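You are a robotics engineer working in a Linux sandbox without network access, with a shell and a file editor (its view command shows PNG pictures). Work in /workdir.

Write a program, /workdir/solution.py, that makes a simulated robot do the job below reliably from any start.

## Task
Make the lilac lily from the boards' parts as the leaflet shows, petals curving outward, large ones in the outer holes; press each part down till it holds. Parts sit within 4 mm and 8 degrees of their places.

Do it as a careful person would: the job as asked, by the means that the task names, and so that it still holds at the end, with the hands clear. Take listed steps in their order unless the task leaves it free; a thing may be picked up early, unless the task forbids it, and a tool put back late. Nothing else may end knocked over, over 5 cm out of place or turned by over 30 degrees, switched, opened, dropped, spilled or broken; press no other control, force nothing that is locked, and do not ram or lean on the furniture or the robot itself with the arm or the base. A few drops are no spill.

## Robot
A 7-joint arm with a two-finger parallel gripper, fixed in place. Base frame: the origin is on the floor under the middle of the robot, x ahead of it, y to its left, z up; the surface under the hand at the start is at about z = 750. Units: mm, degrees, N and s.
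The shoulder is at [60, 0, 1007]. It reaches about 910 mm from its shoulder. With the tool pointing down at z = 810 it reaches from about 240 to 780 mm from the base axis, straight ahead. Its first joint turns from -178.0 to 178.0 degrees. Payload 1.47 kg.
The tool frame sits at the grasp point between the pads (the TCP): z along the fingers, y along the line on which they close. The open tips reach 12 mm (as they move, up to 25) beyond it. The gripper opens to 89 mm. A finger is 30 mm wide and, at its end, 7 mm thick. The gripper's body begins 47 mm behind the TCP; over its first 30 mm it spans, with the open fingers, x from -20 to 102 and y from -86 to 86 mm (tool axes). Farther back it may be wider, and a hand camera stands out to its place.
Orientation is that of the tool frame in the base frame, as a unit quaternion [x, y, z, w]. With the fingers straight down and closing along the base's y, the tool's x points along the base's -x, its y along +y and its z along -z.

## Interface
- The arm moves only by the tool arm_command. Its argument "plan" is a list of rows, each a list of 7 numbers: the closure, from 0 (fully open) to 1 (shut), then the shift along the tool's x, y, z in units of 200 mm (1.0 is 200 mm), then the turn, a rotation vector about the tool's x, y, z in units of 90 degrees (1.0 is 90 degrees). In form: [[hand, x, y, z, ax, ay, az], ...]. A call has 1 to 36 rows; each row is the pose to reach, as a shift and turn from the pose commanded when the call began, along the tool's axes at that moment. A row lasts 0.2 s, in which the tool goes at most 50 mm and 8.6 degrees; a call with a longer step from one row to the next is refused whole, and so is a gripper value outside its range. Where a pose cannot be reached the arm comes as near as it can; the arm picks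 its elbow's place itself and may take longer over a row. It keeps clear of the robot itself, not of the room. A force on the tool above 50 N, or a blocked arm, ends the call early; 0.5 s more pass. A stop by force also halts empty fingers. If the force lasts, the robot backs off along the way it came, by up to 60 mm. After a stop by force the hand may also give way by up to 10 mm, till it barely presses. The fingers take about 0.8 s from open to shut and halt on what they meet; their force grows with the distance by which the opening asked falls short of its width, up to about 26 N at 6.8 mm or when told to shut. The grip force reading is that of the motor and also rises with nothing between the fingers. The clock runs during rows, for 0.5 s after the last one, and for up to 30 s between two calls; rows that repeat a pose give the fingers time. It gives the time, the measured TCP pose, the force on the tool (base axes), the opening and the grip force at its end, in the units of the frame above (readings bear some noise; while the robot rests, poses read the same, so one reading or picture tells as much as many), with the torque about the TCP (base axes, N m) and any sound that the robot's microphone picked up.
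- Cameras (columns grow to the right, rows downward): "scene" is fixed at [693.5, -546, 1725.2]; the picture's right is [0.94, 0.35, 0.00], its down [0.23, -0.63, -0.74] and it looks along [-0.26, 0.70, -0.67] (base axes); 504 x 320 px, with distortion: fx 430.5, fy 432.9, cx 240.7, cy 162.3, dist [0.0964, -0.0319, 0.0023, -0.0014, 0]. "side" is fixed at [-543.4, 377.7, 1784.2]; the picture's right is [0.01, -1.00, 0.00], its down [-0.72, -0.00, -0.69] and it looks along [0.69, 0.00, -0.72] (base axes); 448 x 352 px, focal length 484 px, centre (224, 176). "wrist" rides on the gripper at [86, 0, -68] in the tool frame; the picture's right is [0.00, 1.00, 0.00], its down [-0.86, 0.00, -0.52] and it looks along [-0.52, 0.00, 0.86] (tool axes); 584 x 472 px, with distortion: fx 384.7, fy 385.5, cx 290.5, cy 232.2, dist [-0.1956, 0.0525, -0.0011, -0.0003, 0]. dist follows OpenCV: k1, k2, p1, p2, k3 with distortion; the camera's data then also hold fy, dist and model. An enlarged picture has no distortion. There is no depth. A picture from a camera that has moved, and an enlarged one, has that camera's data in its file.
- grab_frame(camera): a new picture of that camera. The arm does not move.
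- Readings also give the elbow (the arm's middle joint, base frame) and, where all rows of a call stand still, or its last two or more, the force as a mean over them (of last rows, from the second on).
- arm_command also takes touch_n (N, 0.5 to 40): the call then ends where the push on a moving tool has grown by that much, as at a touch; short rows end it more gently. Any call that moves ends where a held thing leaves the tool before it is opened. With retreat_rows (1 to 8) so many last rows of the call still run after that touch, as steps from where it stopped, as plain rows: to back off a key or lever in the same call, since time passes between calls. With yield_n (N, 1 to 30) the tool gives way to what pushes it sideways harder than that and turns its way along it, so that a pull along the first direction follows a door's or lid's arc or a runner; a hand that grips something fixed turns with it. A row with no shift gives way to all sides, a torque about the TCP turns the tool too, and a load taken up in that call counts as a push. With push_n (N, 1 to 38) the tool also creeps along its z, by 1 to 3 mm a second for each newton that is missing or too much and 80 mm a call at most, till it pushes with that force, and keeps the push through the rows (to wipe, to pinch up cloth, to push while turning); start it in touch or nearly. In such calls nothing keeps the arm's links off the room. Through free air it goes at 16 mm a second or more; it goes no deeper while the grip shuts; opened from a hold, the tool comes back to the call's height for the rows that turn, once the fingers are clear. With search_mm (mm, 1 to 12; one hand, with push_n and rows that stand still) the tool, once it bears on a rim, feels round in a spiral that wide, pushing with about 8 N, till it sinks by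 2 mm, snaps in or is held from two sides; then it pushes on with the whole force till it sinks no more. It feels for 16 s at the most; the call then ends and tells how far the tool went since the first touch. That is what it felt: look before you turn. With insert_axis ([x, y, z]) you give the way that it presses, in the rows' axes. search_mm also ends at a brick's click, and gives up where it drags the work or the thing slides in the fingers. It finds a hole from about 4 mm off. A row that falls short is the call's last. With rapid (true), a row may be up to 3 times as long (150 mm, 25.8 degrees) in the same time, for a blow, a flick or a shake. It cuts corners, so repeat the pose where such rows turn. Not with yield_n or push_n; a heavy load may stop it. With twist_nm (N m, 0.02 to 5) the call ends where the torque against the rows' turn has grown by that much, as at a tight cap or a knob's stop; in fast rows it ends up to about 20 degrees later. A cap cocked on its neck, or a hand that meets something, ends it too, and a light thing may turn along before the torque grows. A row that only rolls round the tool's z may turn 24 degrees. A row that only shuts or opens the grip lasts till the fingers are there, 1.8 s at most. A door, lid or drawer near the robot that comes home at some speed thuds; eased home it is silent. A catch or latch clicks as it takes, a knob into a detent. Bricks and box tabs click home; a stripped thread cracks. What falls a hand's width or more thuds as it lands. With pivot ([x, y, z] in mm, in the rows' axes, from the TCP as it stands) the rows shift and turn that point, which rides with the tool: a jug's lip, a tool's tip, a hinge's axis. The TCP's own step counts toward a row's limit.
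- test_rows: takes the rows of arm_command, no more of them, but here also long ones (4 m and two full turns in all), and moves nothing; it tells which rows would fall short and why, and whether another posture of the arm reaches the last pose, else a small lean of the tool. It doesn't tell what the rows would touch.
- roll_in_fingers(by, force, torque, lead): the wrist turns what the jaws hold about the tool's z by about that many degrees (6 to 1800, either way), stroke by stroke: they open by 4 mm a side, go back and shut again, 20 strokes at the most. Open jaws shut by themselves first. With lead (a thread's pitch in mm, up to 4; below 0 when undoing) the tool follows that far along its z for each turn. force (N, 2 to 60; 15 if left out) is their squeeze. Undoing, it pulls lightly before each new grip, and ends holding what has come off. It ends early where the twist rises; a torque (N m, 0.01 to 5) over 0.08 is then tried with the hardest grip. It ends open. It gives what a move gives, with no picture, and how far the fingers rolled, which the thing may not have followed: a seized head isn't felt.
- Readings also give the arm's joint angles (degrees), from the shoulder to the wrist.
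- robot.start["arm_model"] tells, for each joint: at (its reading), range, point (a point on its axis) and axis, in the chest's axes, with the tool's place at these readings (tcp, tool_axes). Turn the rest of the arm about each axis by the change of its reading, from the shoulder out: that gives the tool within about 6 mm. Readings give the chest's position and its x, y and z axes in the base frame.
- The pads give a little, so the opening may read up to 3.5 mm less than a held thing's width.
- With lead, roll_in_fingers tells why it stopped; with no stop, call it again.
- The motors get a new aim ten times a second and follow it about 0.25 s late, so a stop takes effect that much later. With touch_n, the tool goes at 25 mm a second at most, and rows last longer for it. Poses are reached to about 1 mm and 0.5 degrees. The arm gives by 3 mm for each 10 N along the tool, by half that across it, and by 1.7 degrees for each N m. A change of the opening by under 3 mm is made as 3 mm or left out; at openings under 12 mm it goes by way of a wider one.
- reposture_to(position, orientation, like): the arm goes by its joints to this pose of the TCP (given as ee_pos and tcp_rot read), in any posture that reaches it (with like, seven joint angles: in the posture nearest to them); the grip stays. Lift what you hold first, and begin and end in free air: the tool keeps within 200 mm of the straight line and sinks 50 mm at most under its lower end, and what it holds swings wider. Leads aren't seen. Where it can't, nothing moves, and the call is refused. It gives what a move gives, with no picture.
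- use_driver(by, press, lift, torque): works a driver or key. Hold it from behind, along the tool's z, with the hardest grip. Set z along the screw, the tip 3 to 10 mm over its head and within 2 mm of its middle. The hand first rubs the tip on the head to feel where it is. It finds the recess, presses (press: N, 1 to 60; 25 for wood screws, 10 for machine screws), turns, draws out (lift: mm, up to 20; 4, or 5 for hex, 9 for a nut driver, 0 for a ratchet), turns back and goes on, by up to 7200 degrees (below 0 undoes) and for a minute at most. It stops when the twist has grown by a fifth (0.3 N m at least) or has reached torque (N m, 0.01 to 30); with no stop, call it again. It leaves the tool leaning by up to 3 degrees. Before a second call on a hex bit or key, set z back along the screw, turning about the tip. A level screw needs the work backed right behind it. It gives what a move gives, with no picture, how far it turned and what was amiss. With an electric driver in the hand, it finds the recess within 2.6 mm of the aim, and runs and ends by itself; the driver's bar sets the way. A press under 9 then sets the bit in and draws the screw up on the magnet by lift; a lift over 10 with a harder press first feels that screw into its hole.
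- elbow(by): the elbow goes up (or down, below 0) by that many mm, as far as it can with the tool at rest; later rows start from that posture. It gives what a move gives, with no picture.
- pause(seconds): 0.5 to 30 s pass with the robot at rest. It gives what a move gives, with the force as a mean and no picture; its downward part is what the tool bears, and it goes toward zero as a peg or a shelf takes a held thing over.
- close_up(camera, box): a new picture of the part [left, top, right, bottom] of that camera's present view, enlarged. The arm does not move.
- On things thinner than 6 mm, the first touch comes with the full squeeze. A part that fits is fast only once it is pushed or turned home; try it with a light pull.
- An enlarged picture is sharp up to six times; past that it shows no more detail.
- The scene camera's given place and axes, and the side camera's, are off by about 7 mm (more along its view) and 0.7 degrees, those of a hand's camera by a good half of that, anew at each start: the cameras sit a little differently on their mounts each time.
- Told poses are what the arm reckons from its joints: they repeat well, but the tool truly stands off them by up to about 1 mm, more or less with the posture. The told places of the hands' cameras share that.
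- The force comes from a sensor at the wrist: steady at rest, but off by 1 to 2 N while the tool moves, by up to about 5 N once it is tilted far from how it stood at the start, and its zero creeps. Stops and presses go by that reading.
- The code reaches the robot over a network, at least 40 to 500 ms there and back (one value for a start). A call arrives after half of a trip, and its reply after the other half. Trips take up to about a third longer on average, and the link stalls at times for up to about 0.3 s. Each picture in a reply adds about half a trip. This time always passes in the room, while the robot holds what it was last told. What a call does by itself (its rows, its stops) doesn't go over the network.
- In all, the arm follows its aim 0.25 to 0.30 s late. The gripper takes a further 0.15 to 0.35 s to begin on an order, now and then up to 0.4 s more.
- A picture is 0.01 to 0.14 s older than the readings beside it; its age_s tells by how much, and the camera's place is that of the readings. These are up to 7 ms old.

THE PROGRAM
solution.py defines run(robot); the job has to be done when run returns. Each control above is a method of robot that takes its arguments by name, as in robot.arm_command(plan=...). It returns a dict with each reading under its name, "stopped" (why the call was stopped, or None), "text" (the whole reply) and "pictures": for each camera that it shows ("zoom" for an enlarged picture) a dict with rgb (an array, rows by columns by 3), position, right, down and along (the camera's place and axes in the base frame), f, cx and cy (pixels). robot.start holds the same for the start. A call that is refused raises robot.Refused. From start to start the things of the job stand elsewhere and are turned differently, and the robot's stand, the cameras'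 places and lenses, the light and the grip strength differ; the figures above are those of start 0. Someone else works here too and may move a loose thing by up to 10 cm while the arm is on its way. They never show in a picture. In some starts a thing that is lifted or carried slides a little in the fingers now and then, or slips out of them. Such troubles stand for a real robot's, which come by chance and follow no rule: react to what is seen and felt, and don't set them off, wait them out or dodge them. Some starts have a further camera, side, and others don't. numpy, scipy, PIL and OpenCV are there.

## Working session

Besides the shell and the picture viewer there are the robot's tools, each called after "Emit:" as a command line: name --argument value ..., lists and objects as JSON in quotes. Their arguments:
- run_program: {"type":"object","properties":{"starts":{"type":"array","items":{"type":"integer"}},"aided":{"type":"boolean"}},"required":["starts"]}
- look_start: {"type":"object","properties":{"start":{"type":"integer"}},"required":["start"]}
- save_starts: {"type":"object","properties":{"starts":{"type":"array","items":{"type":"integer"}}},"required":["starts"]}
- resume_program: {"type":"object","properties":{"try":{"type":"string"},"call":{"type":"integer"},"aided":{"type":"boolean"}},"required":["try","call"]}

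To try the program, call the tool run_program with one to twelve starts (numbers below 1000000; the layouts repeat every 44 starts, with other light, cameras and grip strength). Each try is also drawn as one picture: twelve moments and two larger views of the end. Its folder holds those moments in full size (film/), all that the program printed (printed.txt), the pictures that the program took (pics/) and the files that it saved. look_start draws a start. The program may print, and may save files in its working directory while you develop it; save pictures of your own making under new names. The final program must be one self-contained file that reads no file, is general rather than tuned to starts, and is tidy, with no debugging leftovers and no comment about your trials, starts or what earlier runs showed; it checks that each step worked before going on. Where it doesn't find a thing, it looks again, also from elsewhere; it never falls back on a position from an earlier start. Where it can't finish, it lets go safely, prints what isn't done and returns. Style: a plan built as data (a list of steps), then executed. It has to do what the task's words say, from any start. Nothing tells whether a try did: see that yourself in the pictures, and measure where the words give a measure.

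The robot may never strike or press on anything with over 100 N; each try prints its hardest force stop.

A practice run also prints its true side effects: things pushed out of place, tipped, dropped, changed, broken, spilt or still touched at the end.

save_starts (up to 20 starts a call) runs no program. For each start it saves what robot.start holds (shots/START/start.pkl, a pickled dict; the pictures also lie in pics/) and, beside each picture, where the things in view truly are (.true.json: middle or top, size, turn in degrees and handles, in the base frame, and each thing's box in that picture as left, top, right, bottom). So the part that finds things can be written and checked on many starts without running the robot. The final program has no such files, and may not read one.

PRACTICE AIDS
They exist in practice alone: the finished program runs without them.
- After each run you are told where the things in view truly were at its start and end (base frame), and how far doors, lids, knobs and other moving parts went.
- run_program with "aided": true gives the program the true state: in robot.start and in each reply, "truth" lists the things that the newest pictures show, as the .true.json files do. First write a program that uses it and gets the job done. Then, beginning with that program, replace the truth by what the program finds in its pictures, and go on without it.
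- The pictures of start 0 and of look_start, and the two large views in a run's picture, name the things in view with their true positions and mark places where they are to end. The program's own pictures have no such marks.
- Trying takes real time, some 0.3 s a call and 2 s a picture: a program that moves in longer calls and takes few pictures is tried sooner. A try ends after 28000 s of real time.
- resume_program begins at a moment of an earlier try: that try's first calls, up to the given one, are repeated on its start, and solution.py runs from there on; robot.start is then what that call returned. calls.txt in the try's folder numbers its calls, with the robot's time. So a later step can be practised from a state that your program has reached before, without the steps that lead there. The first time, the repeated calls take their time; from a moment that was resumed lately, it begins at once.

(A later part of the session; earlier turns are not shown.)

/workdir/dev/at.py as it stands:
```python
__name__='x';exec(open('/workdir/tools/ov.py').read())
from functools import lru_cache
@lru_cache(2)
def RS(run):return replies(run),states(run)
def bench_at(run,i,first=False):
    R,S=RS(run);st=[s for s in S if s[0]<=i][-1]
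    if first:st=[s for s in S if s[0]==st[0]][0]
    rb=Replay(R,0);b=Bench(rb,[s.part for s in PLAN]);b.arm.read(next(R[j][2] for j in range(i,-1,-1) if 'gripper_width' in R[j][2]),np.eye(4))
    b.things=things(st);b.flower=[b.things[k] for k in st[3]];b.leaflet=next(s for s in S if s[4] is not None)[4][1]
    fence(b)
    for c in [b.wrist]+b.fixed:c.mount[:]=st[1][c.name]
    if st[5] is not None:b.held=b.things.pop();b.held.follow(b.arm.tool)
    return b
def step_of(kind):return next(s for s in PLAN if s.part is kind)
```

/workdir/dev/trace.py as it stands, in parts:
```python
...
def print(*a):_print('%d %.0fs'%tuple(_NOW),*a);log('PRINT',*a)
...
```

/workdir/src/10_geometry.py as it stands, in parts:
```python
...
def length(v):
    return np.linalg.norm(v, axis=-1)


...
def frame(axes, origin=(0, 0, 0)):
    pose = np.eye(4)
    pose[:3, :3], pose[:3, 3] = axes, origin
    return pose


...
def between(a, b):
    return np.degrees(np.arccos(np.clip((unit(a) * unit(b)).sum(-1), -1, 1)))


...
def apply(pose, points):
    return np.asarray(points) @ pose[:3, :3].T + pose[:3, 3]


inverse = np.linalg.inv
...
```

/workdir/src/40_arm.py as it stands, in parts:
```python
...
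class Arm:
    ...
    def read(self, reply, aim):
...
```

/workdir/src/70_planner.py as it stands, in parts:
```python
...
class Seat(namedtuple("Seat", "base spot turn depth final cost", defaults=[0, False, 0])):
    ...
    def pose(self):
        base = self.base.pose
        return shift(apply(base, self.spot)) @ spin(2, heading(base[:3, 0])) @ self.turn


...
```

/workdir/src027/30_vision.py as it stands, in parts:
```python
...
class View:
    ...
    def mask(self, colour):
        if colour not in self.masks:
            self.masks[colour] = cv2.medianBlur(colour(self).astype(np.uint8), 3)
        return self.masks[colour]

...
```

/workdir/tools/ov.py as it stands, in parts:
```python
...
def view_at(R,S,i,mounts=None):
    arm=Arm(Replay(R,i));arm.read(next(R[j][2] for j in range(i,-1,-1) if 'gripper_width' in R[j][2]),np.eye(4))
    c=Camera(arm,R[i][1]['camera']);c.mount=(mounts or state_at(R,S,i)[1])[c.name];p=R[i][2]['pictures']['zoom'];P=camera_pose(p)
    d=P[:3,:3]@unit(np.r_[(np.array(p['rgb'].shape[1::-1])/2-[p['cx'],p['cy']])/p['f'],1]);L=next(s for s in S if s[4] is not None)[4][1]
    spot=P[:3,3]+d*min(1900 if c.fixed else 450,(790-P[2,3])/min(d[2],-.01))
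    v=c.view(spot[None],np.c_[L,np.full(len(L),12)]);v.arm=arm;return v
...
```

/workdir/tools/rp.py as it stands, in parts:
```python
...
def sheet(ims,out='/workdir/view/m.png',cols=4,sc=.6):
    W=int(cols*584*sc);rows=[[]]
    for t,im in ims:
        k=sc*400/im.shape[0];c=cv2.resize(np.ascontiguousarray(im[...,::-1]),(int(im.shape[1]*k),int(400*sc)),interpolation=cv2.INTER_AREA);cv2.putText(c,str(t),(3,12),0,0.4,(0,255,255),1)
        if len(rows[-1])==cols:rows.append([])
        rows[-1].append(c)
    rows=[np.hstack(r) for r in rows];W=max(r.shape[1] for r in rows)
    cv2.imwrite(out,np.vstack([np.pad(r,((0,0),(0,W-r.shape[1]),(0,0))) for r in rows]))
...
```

```bash
cd /workdir && python tools/tr.py '028*' | cut -c1-230
```

```text
== 028_start10
26 stem c9 up[2 3 100] h[0 0 135] w6.0 t2: 6.1/27.2 m.84 [0 -1 1 0 0 -1] |43 HOME press SNAP F9@54 => T up[-1 -1 100] ***88.3s
62 leaf c28 up[0 -1 100] h[0 0 33] w14.0 t1: LEFT 12.0/1.4 m.84 [0 -1 1 1 1 0] |80 HOME => T up[-1 0 100] ***132.1s
95 calyx c25 up[-54 -54 65] h[-2 -2 41] w46.0 t35: 45.6/27.2 m.63 [1 -1 1 0 -4 -2] |114 HOME press SNAP F13@125 F8@126 => T up[-2 -1 100] ***179.8s
134 large c47 up[32 -56 76] h[0 13 78] w37.3 t20: 17.3/28.1 m.92 [-1 -3 3 -1 2 -1] |152 STAND => T up[0 -5 100]
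167 large c15 up[0 -5 100] h[0 22 72] w37.3 t3: 17.6/24.2 m.91 [0 -2 1 0 -1 1] |184 HOME 17.6/23.9 m.65 [4 -2 1 0 -2 1] press SNAP F8@195 => T up[0 0 100] ***265.2s
203 large c81 up[-91 -25 33] h[-14 38 69] w14.8 t38: 5.6/27.2 m.75 [-1 -2 -2 0 1 4] |222 STAND 5.6/27.1 m.49 [-6 -1 4 0 11 4] => T up[1 -14 99]
237 large c24 up[1 -14 99] h[0 29 76] w37.3 t8: 17.6/24.5 m.88 [-1 -1 1 2 1 2] |255 HOME press SNAP F9@266 => T up[-1 -2 100] ***358.1s
273 large c81 up[-91 -25 33] h[-14 19 57] w12.6 t29: 5.1/27.1 m.75 [1 -1 2 -1 -7 7] |292 STAND => T up[-2 -9 100]
307 large c18 up[-2 -9 100] h[0 29 76] w37.3 t5: 17.6/24.0 m.84 [-1 0 1 1 0 1] |325 HOME 17.6/23.7 m.59 [-4 1 3 1 -1 1] press SNAP F9@336 => T up[0 -4 100] ***447.1s
344 small c59 up[-79 -52 31] h[-17 10 66] w11.6 t26: 4.8/25.6 m.74 [-1 1 1 -4 -2 2] |363 STAND 4.8/25.6 m.68 [-3 0 1 -4 5 2] press => T up[1 -6 100]
379 small c52 up[1 -6 100] h[0 10 91] w27.1 t26: 12.8/28.5 m.90 [0 -3 0 0 0 0] |399 HOME 12.8/28.5 m.48 [0 -2 2 0 -4 0] press 12.8/28.1 m.67 [-2 0 1 0 1 0] !415 small petal: it did not find the hole |418 HOME press SNAP F9@433 => 
441 small c59 up[90 -40 19] h[19 10 67] w11.6 t32: 4.5/25.7 m.75 [-2 -2 0 6 1 -2] |459 STAND => T up[3 -9 100]
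474 small c54 up[3 -9 100] h[0 10 91] w27.1 t25: 12.8/28.1 m.81 [1 0 0 -3 0 -3] |494 HOME press SNAP => T up[0 1 100] ***662.3s
516 small c91 up[-82 -53 21] h[-15 5 56] w9.8 t20: 4.0/26.1 m.79 [1 -1 5 2 2 -1] |535 STAND 4.0/26.1 m.72 [2 -1 4 2 -2 -1] press => T up[4 -9 100]
551 small c59 up[4 -9 100] h[0 13 92] w27.1 t10: 12.8/28.2 m.90 [0 -2 0 0 0 1] |570 HOME press SNAP F9@585 => T up[0 0 100] ***766.2s
601 stamen c29 up[0 0 100] h[0 0 105] w19.8 t0: 20.8/28.2 m.20 [0 0 0 0 0 0] |619 HOME press !634 stamen bunch: it did not find the hole |637 HOME SEARCH !652 stamen bunch: it did not find the hole |655 HOME 20.3/27.9 m.29 [-1 1 -
690 stamen c28 up[3 0 100] h[0 0 105] w19.8 t2: 20.8/27.6 m.59 [0 0 1 -1 0 -1] |712 HOME 20.8/27.6 m.22 [-1 0 10 -1 -2 -1] 20.8/27.6 m.23 [-1 0 22 -1 -2 -1] 20.8/28.0 m.22 [-1 0 34 -1 0 -1] press F9@727 press F13@731 F7@732 !736 s
828 stamen c23 up[4 -1 100] h[0 0 105] w20.0 t2: 20.8/27.7 m.34 [1 1 0 1 -1 0] |848 HOME 20.8/27.7 m.28 [-4 1 -2 1 20 0] press !863 stamen bunch: it did not find the hole |866 HOME 20.3/27.2 m.20 [-7 2 -2 1 38 0] !883 stamen bunch
935 stamen c25 up[1 -5 100] h[0 0 105] w19.8 t3: 20.8/27.9 m.48 [0 -1 0 0 1 2] |954 HOME 20.8/28.1 m.20 [4 -1 1 -1 -22 2] 20.3/28.1 m.23 [4 -1 1 -1 -18 2] press SNAP F8@973 => T up[0 0 100] ***1262.9s !997 The lily is complete.
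== 028_start17
26 stem c13 up[2 3 100] h[0 0 135] w6.0 t2: 6.1/26.7 m.90 [0 -1 0 0 0 2] |43 HOME press SNAP F8@54 => T up[1 0 100] ***95.3s
61 leaf c14 up[0 0 100] h[0 0 30] w14.0 t0: LEFT 12.9/0.9 m.73 [0 0 0 0 0 0] |78 HOME 12.9/1.2 m.49 [0 0 -1 0 -3 0] => T up[0 1 100] ***130.6s
93 calyx c10 up[-1 3 100] h[0 0 42] w45.9 t2: 45.6/28.2 m.72 [1 -1 -1 1 -1 0] |111 HOME press SNAP F12@125 => T up[0 -1 100] ***169.4s
142 large c16 up[-1 -6 100] h[0 29 76] w37.3 t4: 17.3/28.0 m.81 [0 -2 1 3 0 1] |159 HOME press SNAP F7@170 => T up[0 -1 100] ***218.9s
177 large c70 up[-91 -25 32] h[-14 19 57] w12.6 t29: 5.1/26.1 m.82 [2 -1 2 -2 -6 5] |196 STAND press => T up[-1 -12 99]
221 large c14 up[-1 -12 99] h[0 22 72] w37.3 t7: 17.7/23.5 m.71 [-1 -1 1 0 0 0] |239 HOME press SNAP F9@250 => T up[1 0 100] ***300.0s
257 large c98 up[-91 -24 33] h[-26 26 64] w12.2 t20: !258 large petal: there is no way to it
258 large c99 up[-91 -24 33] h[-26 26 64] w12.2 t20: !258 large petal: there is no way to it
258 large c116 up[-91 -24 33] h[-24 28 64] w12.5 t13: !258 large petal: there is no way to it
258 large c123 up[-91 -24 33] h[-26 12 49] w10.9 t6: !279 large petal: the fingers met something
279 large c122 up[-91 -24 33] h[-28 27 65] w12.2 t20: 4.8/25.9 m.87 [-1 0 -2 0 3 8] |300 STAND => F up[-9 -13 99]
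324 large c27 up[-9 -13 99] h[0 22 78] w37.3 t9: 17.7/26.2 m.69 [-1 -1 2 4 1 4] |342 HOME press SNAP F8@353 => T up[0 0 100] ***409.6s
360 small c76 up[-81 -50 31] h[-22 11 69] w11.6 t26: 4.4/26.4 m.81 [3 -2 -3 -4 -3 8] |378 STAND => T up[-1 -11 99]
396 small c50 up[-1 -11 99] h[0 -9 76] w27.1 t24: 12.9/28.3 m.71 [0 0 1 3 -1 2] |418 HOME 12.9/28.3 m.73 [-1 0 -2 4 6 2] press !433 small petal: it did not find the hole |437 STAND 12.9/28.1 m.67 [1 -1 -1 3 2 2] press => T up[-4 -
472 small c53 up[-4 -6 100] h[0 2 90] w27.1 t12: 12.9/27.9 m.78 [0 -2 0 0 1 4] |490 HOME press !505 small petal: it did not find the hole |508 HOME SEARCH SNAP => T up[-1 0 100] ***580.8s
528 small c43 up[-84 -51 21] h[-17 5 55] w9.6 t3: 4.4/25.9 m [0 0 0 0 0 0] |543 REST => F up[-83 -51 22]
560 small c65 up[-83 -51 22] h[-19 14 72] w12.5 t35: 4.8/26.0 m.58 [0 -2 -2 -2 4 7] |578 STAND => T up[0 -10 99]
596 small c63 up[0 -10 99] h[0 13 92] w27.1 t9: 12.9/28.0 m.65 [0 -1 0 0 -1 2] |615 HOME press SNAP F8@630 => T up[0 0 100] ***711.9s
645 small c178 up[-62 -72 29] h[-27 11 66] w11.2 t10: !646 small petal: there is no way to it
646 small c203 up[-62 -72 29] h[-27 11 66] w11.2 t10: !646 small petal: there is no way to it
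646 small c228 up[-62 -72 29] h[-27 11 66] w11.2 t10: !646 small petal: there is no way to it
646 small c253 up[-62 -72 29] h[-27 11 66] w11.2 t10: !646 small petal: there is no way to it
646 small c278 up[-62 -72 29] h[-27 11 66] w11.2 t10: !646 small petal: there is no way to it
646 small c303 up[-62 -72 29] h[-27 11 66] w11.2 t10: !646 small petal: there is no way to it
646 small c328 up[-62 -72 29] h[-27 11 66] w11.2 t10: !646 small petal: there is no way to it
646 small c353 up[-62 -72 29] h[-27 11 66] w11.2 t10: !646 small petal: there is no way to it
646 small c378 up[-62 -72 29] h[-27 11 66] w11.2 t10: !646 small petal: there is no way to it
646 small c403 up[-62 -72 29] h[-27 11 66] w11.2 t10: !646 small petal: there is no way to it
646 small c428 up[-62 -72 29] h[-27 11 66] w11.2 t10: !646 small petal: there is no way to it
646 small c453 up[-62 -72 29] h[-27 11 66] w11.2 t10: !646 small petal: there is no way to it
646 small c478 up[-62 -72 29] h[-27 11 66] w11.2 t10: !646 small petal: there is no way to it
646 small c503 up[-62 -72 29] h[-27 11 66] w11.2 t10: !646 small petal: there is no way to it
646 small c528 up[-62 -72 29] h[-27 11 66] w11.2 t10: !646 small petal: there is no way to it
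646 small c553 up[-62 -72 29] h[-27 11 66] w11.2 t10: !646 small petal: there is no way to it
646 small c578 up[-62 -72 29] h[-27 11 66] w11.2 t10: !646 small petal: there is no way to it
646 small c603 up[-62 -72 29] h[-27 11 66] w11.2 t10: !646 small petal: there is no way to it
646 small c628 up[-62 -72 29] h[-27 11 66] w11.2 t10: !646 small petal: there is no way to it
646 small c653 up[-62 -72 29] h[-27 11 66] w11.2 t10: !646 small petal: there is no way to it
646 small c678 up[-62 -72 29] h[-27 11 66] w11.2 t10: !646 small petal: there is no way to it
646 small c703 up[-62 -72 29] h[-27 11 66] w11.2 t10: !646 small petal: there is no way to it
646 small c728 up[-62 -72 29] h[-27 11 66] w11.2 t10: !646 small petal: there is no way to it
646 small c753 up[-62 -72 29] h[-27 11 66] w11.2 t10: !646 small petal: there is no way to it !646 the small petal could not be put in its place !647 Not done: small petal, stamen bunch
== 028_start24
26 stem c8 up[2 2 100] h[0 0 135] w6.0 t2: 6.0/26.5 m.90 [0 1 -1 0 0 -2] |43 HOME press SNAP F12@54 => T up[0 0 100] ***97.8s
62 leaf c18 up[0 -1 100] h[0 0 36] w14.0 t0: LEFT 12.4/1.2 m.85 [0 0 1 0 0 0] |80 HOME => T up[0 0 100] ***144.2s
95 calyx c10 up[-2 -2 100] h[0 0 42] w45.9 t1: 46.0/28.2 m.85 [0 0 1 0 0 -1] |112 HOME press SNAP F16@123 F9@124 => T up[0 -1 100] ***191.6s
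131 large c19 up[0 -6 100] h[0 22 72] w37.3 t3: 17.2/27.8 m.93 [-1 0 3 1 1 0] |149 HOME press SNAP F9@160 => T up[0 -1 100] ***247.9s
168 large c16 up[0 -7 100] h[0 29 76] w37.3 t4: 17.2/27.7 m.89 [1 0 1 2 0 0] |185 HOME press SNAP F10@196 => T up[0 -1 100] ***299.8s
204 large c71 up[-91 -25 33] h[-15 26 63] w13.3 t31: 5.2/26.9 m.85 [0 1 -1 -2 -1 3] |223 STAND => T up[-2 -6 100]
238 large c22 up[-2 -6 100] h[0 22 72] w37.3 t3: 17.2/28.0 m.88 [0 1 2 0 0 -1] |257 HOME press SNAP F10@268 => T up[1 0 100] ***402.4s
276 small c63 up[-6 -5 100] h[0 -9 76] w27.1 t27: !289 small petal: it was not where it had been seen
289 small c79 up[-83 -51 21] h[-22 15 75] w12.5 t36: 4.4/25.8 m.91 [1 -1 -2 -4 -1 8] |307 STAND => T up[-3 -9 100]
322 small c52 up[-3 -9 100] h[0 -9 76] w27.1 t25: 12.8/28.1 m.87 [0 1 1 0 0 0] |341 HOME press SNAP F9@356 => T up[-1 2 100] ***533.4s
365 small c96 up[36 91 -18] h[16 45 89] w10.6 t38: 3.6/25.8 m [0 0 0 0 0 0] |381 REST => F up[90 -38 19]
399 small c118 up[90 -38 19] h[20 3 48] w9.2 t8: !400 small petal: there is no way to it
400 small c143 up[90 -38 19] h[20 3 48] w9.2 t8: !400 small petal: there is no way to it
400 small c149 up[-85 -49 20] h[-27 8 61] w10.8 t1: 4.4/26.1 m.71 [0 -3 -1 -10 2 3] |421 STAND => T up[2 -11 99]
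439 small c66 up[2 -11 99] h[0 13 92] w27.1 t9: 12.8/27.7 m.91 [0 0 1 -1 0 0] !473 small petal: it is not in the fingers
473 small c170 up[90 -38 19] h[20 3 48] w9.2 t8: 4.0/26.2 m.85 [-2 0 -2 -3 1 0] |493 STAND => T up[-1 -5 100]
508 small c50 up[-1 -5 100] h[0 3 88] w27.1 t27: 12.8/28.1 m.90 [0 -1 0 0 1 0] |528 HOME press SNAP F10@543 => T up[0 -5 100] ***817.1s
551 small c90 up[0 97 -25] h[3 50 92] w9.3 t38: 3.2/24.8 m [0 0 0 0 0 0] THUD !578 small petal: it is not in the fingers !650 no small petal could be found !651 Not done: small petal, stamen bunch
== 028_start7
26 stem c8 up[2 3 100] h[0 0 135] w6.0 t2: 6.1/27.2 m.89 [0 0 0 0 0 -1] |43 HOME press SNAP F13@54 F8@55 => T up[0 0 100] ***92.6s
63 leaf c53 up[0 -2 100] h[-68 -3 35] w20.4 t0: !86 leaf pair: it is caught
86 leaf c54 up[0 -1 100] h[66 -6 35] w21.8 t0: !108 leaf pair: it is caught
108 leaf c55 up[0 1 100] h[-67 4 35] w20.5 t0: !131 leaf pair: it is caught
131 leaf c57 up[0 0 100] h[-66 -6 35] w21.8 t0: !154 leaf pair: it is caught
154 leaf c60 up[0 0 100] h[-60 -10 35] w28.0 t0: !176 leaf pair: it is caught
176 leaf c61 up[0 0 100] h[60 10 35] w28.1 t0: !198 leaf pair: it is caught
198 leaf c68 up[0 0 100] h[69 -4 35] w18.2 t30: !220 leaf pair: it is caught
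220 leaf c54 up[1 0 100] h[-68 -1 39] w19.7 t0: F24@227 !238 leaf pair: the fingers met something
238 leaf c81 up[-1 0 100] h[48 1 36] w24.7 t25: F30@245 THUD !256 leaf pair: the fingers met something
256 leaf c70 up[0 1 100] h[-59 -2 37] w21.5 t25: !280 leaf pair: it is caught
280 leaf c65 up[0 1 100] h[59 1 37] w20.7 t25: !302 leaf pair: it is caught
302 leaf c19 up[0 1 100] h[-6 0 32] w14.0 t15: 12.2/1.3 m.82 [1 0 0 1 -1 0] |319 HOME => T up[-1 1 100] ***527.7s
334 calyx c14 up[0 -2 100] h[-2 -2 41] w46.0 t14: 46.1/27.7 m.72 [0 0 0 0 0 -1] |352 HOME press press SNAP F16@365 F10@366 F7@367 => T up[0 -1 100] ***580.9s
374 large c75 up[-95 -24 21] h[-14 19 57] w12.6 t34: 5.1/26.4 m.77 [-1 0 4 -3 -5 4] |393 STAND => T up[-2 -9 100]
408 large c11 up[-2 -9 100] h[0 22 72] w37.3 t5: 17.3/26.5 m.85 [-1 0 1 1 0 0] |426 HOME press SNAP F11@437 F7@438 => T up[0 -1 100] ***673.1s
445 large c69 up[-91 -25 33] h[-14 19 57] w12.6 t28: 5.1/26.2 m.75 [0 -1 3 -4 -7 5] |464 STAND => T up[-1 -12 99]
479 large c17 up[-1 -12 99] h[0 26 76] w37.3 t8: 17.3/27.3 m.84 [-1 -1 2 0 0 -1] |497 HOME press SNAP F11@508 F8@509 => T up[0 -1 100] ***777.0s
525 large c77 up[-74 -33 59] h[-20 28 65] w13.3 t20: 4.5/25.9 m.79 [-3 -2 5 -3 -1 11] |544 STAND !551 large petal: its seat has been moved |554 STAND LEFT !574 large petal: it is not in the fingers
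574 large c30 up[-1 -11 99] h[0 26 76] w37.3 t9: 17.3/27.6 m.92 [1 0 1 0 0 0] |593 HOME press SNAP F12@604 F8@605 => T up[-1 -1 100] ***892.1s
613 small c57 up[89 -40 19] h[19 10 67] w11.6 t31: 4.5/26.3 m.80 [-1 1 -2 2 4 -3] |631 STAND => T up[1 -8 100]
646 small c57 up[1 -8 100] h[0 13 92] w27.1 t10: 13.1/28.3 m.75 [0 -3 0 -3 0 2] |665 HOME 13.1/28.3 m.45 [1 -4 6 -3 -6 2] press F7@680 press F15@684 F10@685 F8@686 !689 small petal: it did not snap in |692 HOME 4.8/25.7 m.39 [2 -4
767 small c57 up[-83 -51 22] h[-19 7 61] w10.6 t29: 3.8/25.7 m.81 [-1 -2 -2 -1 -2 3] |786 STAND => T up[-2 -8 100]
801 small c46 up[-2 -8 100] h[0 -2 85] w27.1 t26: 12.8/27.4 m.90 [1 0 1 0 0 -1] |821 HOME press SNAP F11@836 F7@837 => T up[0 0 100] ***1215.5s
853 small c75 up[1 97 -26] h[9 48 87] w10.9 t38: F7@863 3.5/25.0 m [0 0 0 0 0 0] !881 small petal: it is not in the fingers
881 small c64 up[-83 -52 21] h[-17 10 66] w11.6 t32: !881 small petal: there is no way to it
881 small c88 up[-83 -52 21] h[-17 10 66] w11.6 t32: 4.5/26.2 m.83 [-1 0 1 5 0 4] |900 STAND 4.5/26.2 m.63 [-2 -1 2 5 4 3] press 3.8/25.7 m.57 [1 -1 3 5 1 4] => T up[-5 -9 100]
916 small c57 up[-5 -9 100] h[0 12 94] w27.1 t6: 12.8/27.8 m.85 [0 -1 1 0 0 1] |934 HOME press SNAP F10@949 F7@950 => T up[1 -1 100] ***1362.7s
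957 small c36 up[-86 -50 10] h[-26 2 72] w6.1 t0: 3.8/25.4 m [0 0 0 0 0 0] |974 REST => F up[-82 -52 23]
982 small c61 up[-82 -52 23] h[-19 10 67] w11.6 t31: 4.5/25.9 m.65 [0 0 -1 -4 2 4] |1001 STAND press => T up[-4 -11 99]
1017 small c60 up[-4 -11 99] h[0 16 93] w27.1 t7: 12.8/27.8 m.83 [0 0 0 0 0 0] |1036 HOME press SNAP F10@1051 !1052 time limit
```

```bash
cd /workdir && export OMP_NUM_THREADS=1 && python tools/lg.py 028_start10 600 672 v | cut -c1-200; python tools/ov.py 3 0.62 028_start10:603-605,612-614,620-622,630-632
```

```text
601 < find_again holder@[529.7 -26 749.7] err[1.6 1 -0.3] tilt 0/0 yaw 2/-157
601 fit inspect 0.75 small@[521.3 -17.4 916] err[0.5 1.4 -1] tilt 0/0 yaw 47/47
601 < inspect True [0.7 1.4 -0.2 0.1 -0.2 2.4] up [0.3 0.2 100]
601 < carry_out ======== small None cpu 5.3
601 < choose_pick stamen bunch@[403 -316 760] err[1.1 0.9 1.1] tilt 0/2 yaw -85/-87 cost 29/0 up [-0.4 0.3 100] hold [0 0 104] z [0 0 -100] w 19 open 34 tilt 0
602 . swing [10.6 2.6 -54.2 120.7 2.8 57.9 -110.3] dq 74 dt 4.7 off 7
605 fit pick_up 0.46 [0.3 -0.4 -0.9 1.8 -0.4 0.9] stamen bunch@[404 -315.2 759.2] err[1.5 0.9 0.2] tilt 2/2 yaw -84/-87
606 r1 [402.4 -317.6 934.5] F [0.2 0 0.1] w 33.90 0.10
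607 r2 [401.9 -320.2 898.3] F [0.1 -0.1 0] w 33.90 0.00
608 r9 {touch_n: 5} [403.2 -319 863.7] F [0.2 -0.1 0.1] w 33.90 0.00
609 r1 [403.1 -319 863.8] F [0.1 0.3 0.3] w 20.80 28.20
610 r3 [403.1 -319 863.8] F [0 0.2 0.5] w 20.80 27.70
611 r3 [402.7 -319.4 875.7] F [0.4 -0.1 0.1] w 20.80 28.20
612 r5 [402.5 -318.8 923.6] F [0.3 0 0] w 20.80 28.20
615 in_hand 0.20 sc 0.85 stamen bunch@[402.8 -315.4 819.5] err[1.1 0.8 0.5] tilt 2/2 yaw -84/-87
615 < check_hold [0 0 0 0 0 0]
617 < find_again holder@[529.7 -26 749.7] err[1.6 1 -0.3] tilt 0/0 yaw 2/-157
618 . swing [-16.2 2.7 13.6 79.5 -0.7 98.1 -77.1] dq 70 dt 5.7 off 4
619 . swing [-16.3 -1.3 12.9 97.6 0.3 83.8 -77.9] dq 18 dt 1.3 off 4
619 > line_up calyx [0 0 20] final=True up [0 0 100] yaw -60
622 in_hand 0.35 sc 0.99 stamen bunch@[528.3 -23.9 991.3] err[0.2 2.5 2.3] tilt 2/1 yaw -76/-79
622 < check_hold [-0.1 0.9 -2.7 1.2 1.6 0.2]
622 fit confirm 0.76 [-0.1 0.4 0.3 0 0 -0] small@[521.1 -17 916.3] err[0.4 1.9 -0.7] tilt 0/0 yaw 47/47
623 r10 {touch_n: 4} [528.1 -25.5 1045.7] F [0.2 0.1 -0.3] w 20.80 27.90
626 in_hand 0.12 sc 0.90 stamen bunch@[537.5 6.8 955.9] err[4.4 15.6 11] tilt 22/2 yaw -73/-79
626 < check_hold [-0.1 0.9 -2.7 1.2 1.6 0.2]
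626 fit confirm 0.72 [0.1 0 0 0 0 0.2] small@[521.2 -17 916.2] err[0.4 1.8 -0.7] tilt 0/0 yaw 47/47
627 r1 {touch_n: 4} [528.1 -25.6 1045.8] F [0.1 -0.1 -0.3] w 20.80 28.10
628 r10 {touch_n: 3} [528.7 -25.8 1039.4] F [0 -0.2 0.4] w 20.80 28.30 TOUCH
628 < lower False h 21.0
629 r6 {push_n: 5.7} [528.5 -26 1039.3] F [-0.3 0.3 5.8] w 20.80 27.70
630 r1 [528.7 -25.9 1039.4] F [-0.3 0 3.1] w 20.80 27.50
633 in_hand 0.15 sc 0.97 stamen bunch@[529.5 -26 942.2] err[0.3 2.6 7.2] tilt 0/2 yaw -75/-78
633 < check_hold [-0.1 0.9 -2.7 1.2 1.6 0.2]
633 fit confirm 0.73 [0.2 -0.1 0.1 0 0 0.2] small@[521.4 -17.1 916.4] err[0.6 1.7 -0.6] tilt 0/0 yaw 47/47
634 r3 [527.6 -25.7 1063.6] F [0.2 0 0.1] w 20.80 28.00
634 PRINT stamen bunch: it did not find the hole
636 < find_again holder@[529.8 -25.6 750.1] err[1.7 1.3 0.1] tilt 0/0 yaw 3/-157
637 . swing [-15.5 -2.1 13.1 99 -1.6 82.6 -62.2] dq 15 dt 2.6 off 7
637 > line_up calyx [0 0 20] final=True up [0 0 100] yaw -75
640 in_hand 0.29 sc 0.92 stamen bunch@[529.5 -26 988.1] err[1.3 2.1 1.1] tilt 0/2 yaw -90/-93
640 < check_hold [0.1 0.9 -1.6 1.2 1.7 0.2]
640 fit confirm 0.78 [-0.2 0.2 0.1 0 0 -0.2] small@[521.1 -16.9 916.5] err[0.3 1.9 -0.5] tilt 0/0 yaw 47/47
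641 r9 {touch_n: 4} [528.5 -25.8 1047.6] F [0.3 -0.2 -0.1] w 20.80 27.90
644 in_hand 0.20 sc 0.94 stamen bunch@[529.2 -27 949.9] err[1.2 1.1 6.9] tilt 0/3 yaw -91/-94
644 < check_hold [0.1 0.9 -1.6 1.2 1.7 0.2]
644 fit confirm 0.74 [0.1 0.1 0 0 0 0.1] small@[521.2 -16.8 916.5] err[0.3 2 -0.4] tilt 0/0 yaw 47/47
645 r1 {touch_n: 4} [528.4 -25.8 1047.7] F [0.3 -0.3 0] w 20.80 28.00
646 r10 {touch_n: 3} [528.3 -25.6 1039.3] F [0.2 -0.2 0.5] w 20.80 28.30 TOUCH
646 < lower False h 19.5
647 r6 {push_n: 6.0, search_mm: 4} [528.6 -25.8 1037.7] F [0.4 0.8 6.6] w 20.30 28.00
648 r1 [527.7 -25.8 1037.6] F [0.9 0.5 3.5] w 20.30 27.80
651 in_hand 0.11 sc 0.86 stamen bunch@[529.4 -25.9 940.8] err[1.6 1.5 5.8] tilt 1/2 yaw -90/-84
651 < check_hold [0.1 0.9 -1.6 1.2 1.7 0.2]
651 fit confirm 0.74 [-0.3 -0.3 0 0 0 -0.1] small@[520.8 -17.2 916.5] err[1 1.6 -0.4] tilt 0/0 yaw 47/47
652 r3 [527.7 -26.4 1064.2] F [0.1 -0.2 0.1] w 20.30 27.90
652 PRINT stamen bunch: it did not find the hole
654 < find_again holder@[529.4 -25.8 750.3] err[1.2 1.2 0.3] tilt 0/0 yaw 3/-157
655 . swing [-13.7 -2.9 10.9 99.8 -1.2 81.9 -92.4] dq 30 dt 2.9 off 8
655 > line_up calyx [0 0 20] final=True up [0 0 100] yaw -45
658 in_hand 0.29 sc 0.95 stamen bunch@[528.3 -23.2 990.2] err[0.4 3.6 1.1] tilt 2/3 yaw -60/-54
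658 < check_hold [-1.2 1.1 -2.4 1.2 4.2 0.1]
658 fit confirm 0.74 [0.3 0.3 -0.1 0 0 -0] small@[521.1 -16.8 916.4] err[0.3 2 -0.5] tilt 0/0 yaw 47/47
659 r10 {touch_n: 4} [528.3 -24.1 1046.7] F [0.4 0.8 0.3] w 20.30 27.70
662 in_hand 0.08 sc 0.96 stamen bunch@[529.5 -55.9 948.6] err[1.5 -9.1 1.4] tilt 20/5 yaw -59/-54
662 < check_hold [-1.2 1.1 -2.4 1.2 4.2 0.1]
662 fit confirm 0.73 [-0.1 -0.3 -0.1 0 0 0.1] small@[521 -17.2 916.3] err[0.2 1.6 -0.6] tilt 0/0 yaw 47/47
663 r1 {touch_n: 4} [527.8 -25.2 1046.6] F [0.7 1.6 -0.1] w 20.30 28.30
664 r10 {touch_n: 3} [528.6 -24.6 1037.7] F [1.1 0.5 0.5] w 20.00 28.10 TOUCH
664 < lower False h 19.0
665 r6 {push_n: 5.9, search_mm: 4} [528.6 -25.3 1035.9] F [-0.6 0.9 6.4] w 20.30 27.70
666 r1 [528 -25.1 1036] F [0.5 0.3 2.9] w 20.30 28.10
669 in_hand 0.12 sc 0.96 stamen bunch@[529.8 -29.7 932.8] err[0.4 1.3 -2.3] tilt 2/4 yaw -61/-53
669 < check_hold [-1.2 1.1 -2.4 1.2 4.2 0.1]
669 fit confirm 0.72 [0 0 0 0 0 0] small@[520.9 -17.3 916.3] err[1.1 1.6 -0.7] tilt 0/0 yaw 47/47
670 r4 [527.9 -25.9 1064.7] F [0.3 -0.2 -0.3] w 20.30 28.80
670 PRINT stamen bunch: it did not find the hole
672 < find_again holder@[529.5 -25.8 750] err[1.4 1.2 0] tilt 0/0 yaw 3/-157
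```

View /workdir/view/m.png

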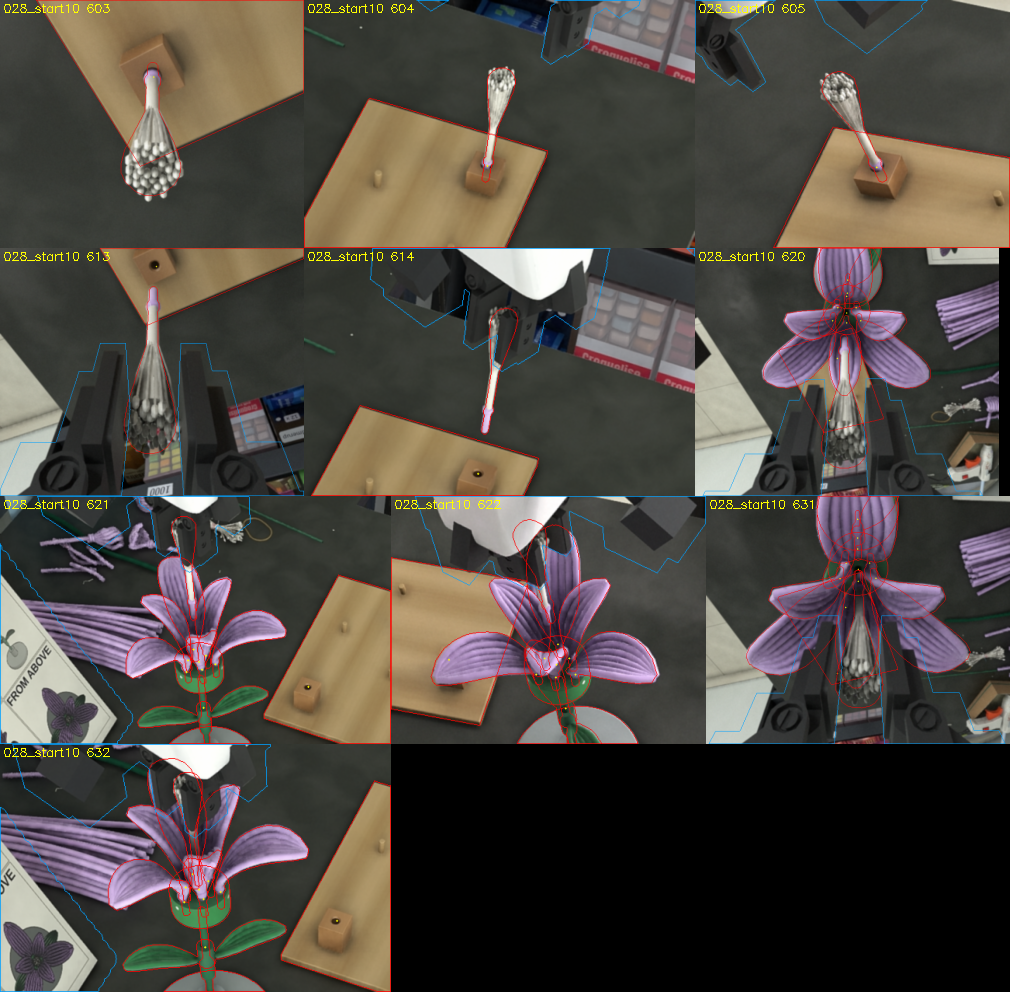

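```bash
cd /workdir && export OMP_NUM_THREADS=1 && cat > /tmp/t.py <<'EOF'
exec(open('/workdir/dev/at.py').read())
run='028_start10';R,S=RS(run)
tool=None
for i in range(600,len(R)):
    n,k,r=R[i]
    if 'ee_pos' in r and n!='close_up':tool=frame(Rotation.from_quat(r['tcp_rot']).as_matrix(),r['ee_pos']);w=r['gripper_width']
    if 'search_mm' in k:print(i,r['text'][:330])
    if n=='close_up' and k['camera']=='wrist' and w<22:
        t=[t for t in r.get('truth',[]) if 'lily stamen' in t['name']]
        if t:t=t[0];print(i,'tcp',tool[:3,3],'mid',np.array(t['centre']),'in tool',apply(inverse(tool),t['centre']),'tilt',t['tilt'],'tooltilt %.0f'%between(tool[:3,2],-Z))
ims=[]
for i in (603,613,614,615,620,621):
    v=view_at(R,S,i);v.distance=length(np.array([403,-316,870] if i<616 else [528,-26,1000])-v.pose[:3,3]);v.scale=v.focus/v.distance
    im=v.rgb.astype(np.uint8).copy();cv2.drawContours(im,cv2.findContours(v.mask(white),cv2.RETR_LIST,cv2.CHAIN_APPROX_NONE)[0],-1,(255,0,0),1);ims.append((str(i),im))
sheet(ims,cols=3,sc=.7)
EOF
python /tmp/t.py
```

```text
613 tcp [ 402.5 -318.8  923.6] mid [ 402. -318.  871.] in tool [-1.3 -0.3 52.6] tilt 2 tooltilt 2
620 tcp [ 529.3  -26.9 1093.3] mid [ 528.  -28. 1041.] in tool [-1.3 -0.7 52.3] tilt 1 tooltilt 0
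624 tcp [ 528.1  -25.5 1045.7] mid [528. -28. 993.] in tool [-0.8 -0.5 52.8] tilt 2 tooltilt 2
631 tcp [ 528.7  -25.9 1039.4] mid [529. -29. 987.] in tool [-1.4 -0.1 52.5] tilt 2 tooltilt 2
638 tcp [ 528.3  -25.6 1091.2] mid [ 528.  -28. 1039.] in tool [-0.7 -0.4 52.2] tilt 2 tooltilt 2
642 tcp [ 528.5  -25.8 1047.6] mid [528. -28. 995.] in tool [-0.6 -0.5 52.6] tilt 3 tooltilt 2
647 time_s: 837.8
ee_pos: [528.6, -25.8, 1037.7]
tcp_rot: [0.864, 0.503, -0.005, 0.019]
ft_force: [0.4, 0.8, 6.6]
mean force: [-0.38, 0.2, 5.82]
wrist_torque: [0.05, 0.04, 0.0]
gripper_width: 20.3
gripper_force: 28.0
joint angles: [-14.6, -2.5, 12.2, 108.2, -1.7, 73.6, -62.4]
elbow: [99.9, 1.0, 1302.1]
joints allow a turn about the 
649 tcp [ 527.7  -25.8 1037.6] mid [527. -28. 987.] in tool [-1.  -1.  50.6] tilt 2 tooltilt 2
656 tcp [ 527.4  -26.4 1092.4] mid [ 528.  -29. 1041.] in tool [-1.  -0.4 51.5] tilt 3 tooltilt 2
660 tcp [ 528.3  -24.1 1046.7] mid [528. -29. 996.] in tool [-1.4 -1.5 50.9] tilt 5 tooltilt 4
665 time_s: 872.4
ee_pos: [528.6, -25.3, 1035.9]
tcp_rot: [0.703, 0.71, -0.017, 0.036]
ft_force: [-0.6, 0.9, 6.4]
mean force: [0.04, 0.18, 5.67]
wrist_torque: [0.09, 0.1, -0.01]
gripper_width: 20.3
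gripper_force: 27.7
joint angles: [-12.3, -3.3, 10.9, 109.7, -3.8, 71.9, -90.8]
elbow: [96.1, 2.0, 1302.1]
joints allow a turn about the
667 tcp [ 528.   -25.1 1036. ] mid [529. -29. 987.] in tool [-0.1 -0.4 49.2] tilt 4 tooltilt 5
676 tcp [ 469.3 -159.   918.7] mid [ 472. -161.  870.] in tool [ 0.4  0.3 48.8] tilt 3 tooltilt 4
681 tcp [ 470.  -157.8  878.8] mid [ 471. -158.  830.] in tool [ 0.2 -0.2 48.8] tilt 0 tooltilt 2
705 tcp [ 468.8 -155.4  934. ] mid [ 469. -158.  881.] in tool [-1.2  1.6 53. ] tilt 3 tooltilt 2
713 tcp [ 527.8  -25.9 1094.7] mid [ 527.  -25. 1041.] in tool [-1.   0.8 53.7] tilt 1 tooltilt 1
717 tcp [ 529.1  -26.3 1058.5] mid [ 529.  -27. 1005.] in tool [-1.5  1.  53.5] tilt 2 tooltilt 2
722 tcp [ 529.4  -26.5 1050.9] mid [529. -27. 998.] in tool [-1.7  1.1 52.9] tilt 2 tooltilt 2
740 tcp [ 529.3  -27.2 1127.8] mid [ 528.  -27. 1075.] in tool [-1.1  1.8 52.8] tilt 1 tooltilt 1
744 tcp [ 529.5  -27.1 1082.7] mid [ 528.  -27. 1029.] in tool [-1.1  2.1 53.7] tilt 1 tooltilt 1
748 tcp [ 527.6  -24.7 1080.3] mid [ 533.  -36. 1029.] in tool [-7.   1.5 52.3] tilt 15 tooltilt 21
753 time_s: 984.6
ee_pos: [526.0, -23.5, 1063.5]
tcp_rot: [0.841, -0.508, 0.164, 0.088]
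ft_force: [0.7, 0.7, -0.8]
mean force: [0.41, 0.77, 4.83]
wrist_torque: [0.17, 0.03, 0.03]
gripper_width: 20.3
gripper_force: 28.2
joint angles: [-1.7, -10.7, 6.9, 116.6, -19.9, 65.8, 74.3]
elbow: [57.1, 6.0, 1304.9]
joints allow a turn about the
754 tcp [ 526.   -23.5 1063.5] mid [ 532.  -33. 1012.] in tool [-8.4  0.1 52. ] tilt 13 tooltilt 21
771 tcp [ 526.   -25.5 1124.9] mid [ 533.  -29. 1074.] in tool [-11.3   0.2  50.2] tilt 9 tooltilt 21
775 tcp [ 526.3  -25.3 1080.3] mid [ 534.  -29. 1028.] in tool [-11.2  -0.   51.8] tilt 9 tooltilt 21
780 time_s: 1022.6
ee_pos: [523.1, -26.1, 1038.8]
tcp_rot: [0.944, -0.268, 0.188, 0.042]
ft_force: [-0.6, -1.0, 0.5]
mean force: [-1.65, -1.4, 2.11]
wrist_torque: [0.05, 0.18, 0.02]
gripper_width: 20.3
gripper_force: 28.3
joint angles: [0.4, -17.2, 0.5, 129.5, -14.1, 49.0, 40.2]
elbow: [24.0, -0.1, 1302.1]
joints allow a turn about 
781 tcp [ 523.1  -26.1 1038.8] mid [530. -30. 987.] in tool [-12.2   0.8  51. ] tilt 8 tooltilt 22
802 tcp [ 469.3 -155.6  953.3] mid [ 474. -159.  901.] in tool [-13.8   0.8  50.8] tilt 6 tooltilt 22
807 tcp [ 470.3 -156.8  912.8] mid [ 475. -160.  861.] in tool [-13.7   0.6  50.3] tilt 6 tooltilt 22
814 tcp [ 470.6 -157.4  950.8] mid [ 471. -158.  898.] in tool [-13.9   0.9  50.9] tilt 1 tooltilt 16
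819 tcp [ 471.3 -157.1  909.1] mid [ 471. -158.  856.] in tool [-14.4   1.4  51.1] tilt 1 tooltilt 16
841 tcp [ 470.9 -155.3  934.5] mid [ 471. -158.  881.] in tool [ 0.3  1.  53.6] tilt 3 tooltilt 2
849 tcp [ 530.1  -24.8 1093.9] mid [ 530.  -26. 1041.] in tool [ 0.5  0.2 52.9] tilt 2 tooltilt 1
853 tcp [ 532.3  -29.2 1046.4] mid [530. -22. 994.] in tool [10.9 -1.9 51.8] tilt 6 tooltilt 20
860 tcp [ 530.5  -27.3 1039.3] mid [529. -23. 987.] in tool [12.9 -1.3 50.9] tilt 4 tooltilt 19
867 tcp [ 528.3  -28.5 1088.5] mid [ 531.  -24. 1036.] in tool [12.7 -0.8 51.2] tilt 4 tooltilt 20
871 tcp [ 527.2  -30.1 1064.5] mid [ 533.  -18. 1014.] in tool [13.4  0.3 50.5] tilt 12 tooltilt 30
875 tcp [ 527.8  -29.8 1065.1] mid [ 534.  -18. 1015.] in tool [14.6  0.  49.7] tilt 13 tooltilt 31
879 tcp [ 527.7  -30.9 1065. ] mid [ 534.  -19. 1015.] in tool [15.7  0.1 49.3] tilt 13 tooltilt 33
887 tcp [ 528.5  -29.4 1088.1] mid [ 540.  -17. 1039.] in tool [17.   0.6 49. ] tilt 17 tooltilt 38
891 tcp [ 527.9  -29.4 1076.1] mid [ 539.  -16. 1027.] in tool [16.9  1.4 49.3] tilt 18 tooltilt 38
895 tcp [ 528.2  -29.5 1075.8] mid [ 539.  -16. 1027.] in tool [16.3  1.5 49.1] tilt 17 tooltilt 38
899 tcp [ 528.1  -29.7 1075.5] mid [ 540.  -16. 1026.] in tool [16.   0.9 50.2] tilt 18 tooltilt 38
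909 tcp [ 469.4 -161.6  915.4] mid [ 484. -149.  867.] in tool [14.8  2.3 49.9] tilt 20 tooltilt 38
914 tcp [ 468.1 -162.8  879.9] mid [ 481. -152.  831.] in tool [14.   1.6 49.8] tilt 16 tooltilt 34
921 tcp [ 468.1 -159.8  920.8] mid [ 470. -158.  868.] in tool [15.3  1.4 50.6] tilt 2 tooltilt 19
926 tcp [ 469.1 -160.5  882.4] mid [ 470. -159.  831.] in tool [14.8  1.2 49.2] tilt 2 tooltilt 17
947 tcp [ 472.3 -160.4  934. ] mid [ 471. -159.  881.] in tool [ 1.3  0.5 53. ] tilt 3 tooltilt 3
955 tcp [ 528.4  -25.9 1094.3] mid [ 528.  -27. 1042.] in tool [ 1.5  0.5 52.3] tilt 0 tooltilt 1
959 tcp [ 528.9  -26.8 1048.6] mid [528. -28. 996.] in tool [ 2.3  0.9 52.6] tilt 1 tooltilt 1
963 tcp [ 530.1  -22.  1047.9] mid [528. -29. 996.] in tool [-12.4   0.9  50.9] tilt 4 tooltilt 22
968 tcp [ 529.3  -23.3 1028.6] mid [528. -27. 977.] in tool [-12.3   0.9  50.2] tilt 1 tooltilt 18
```

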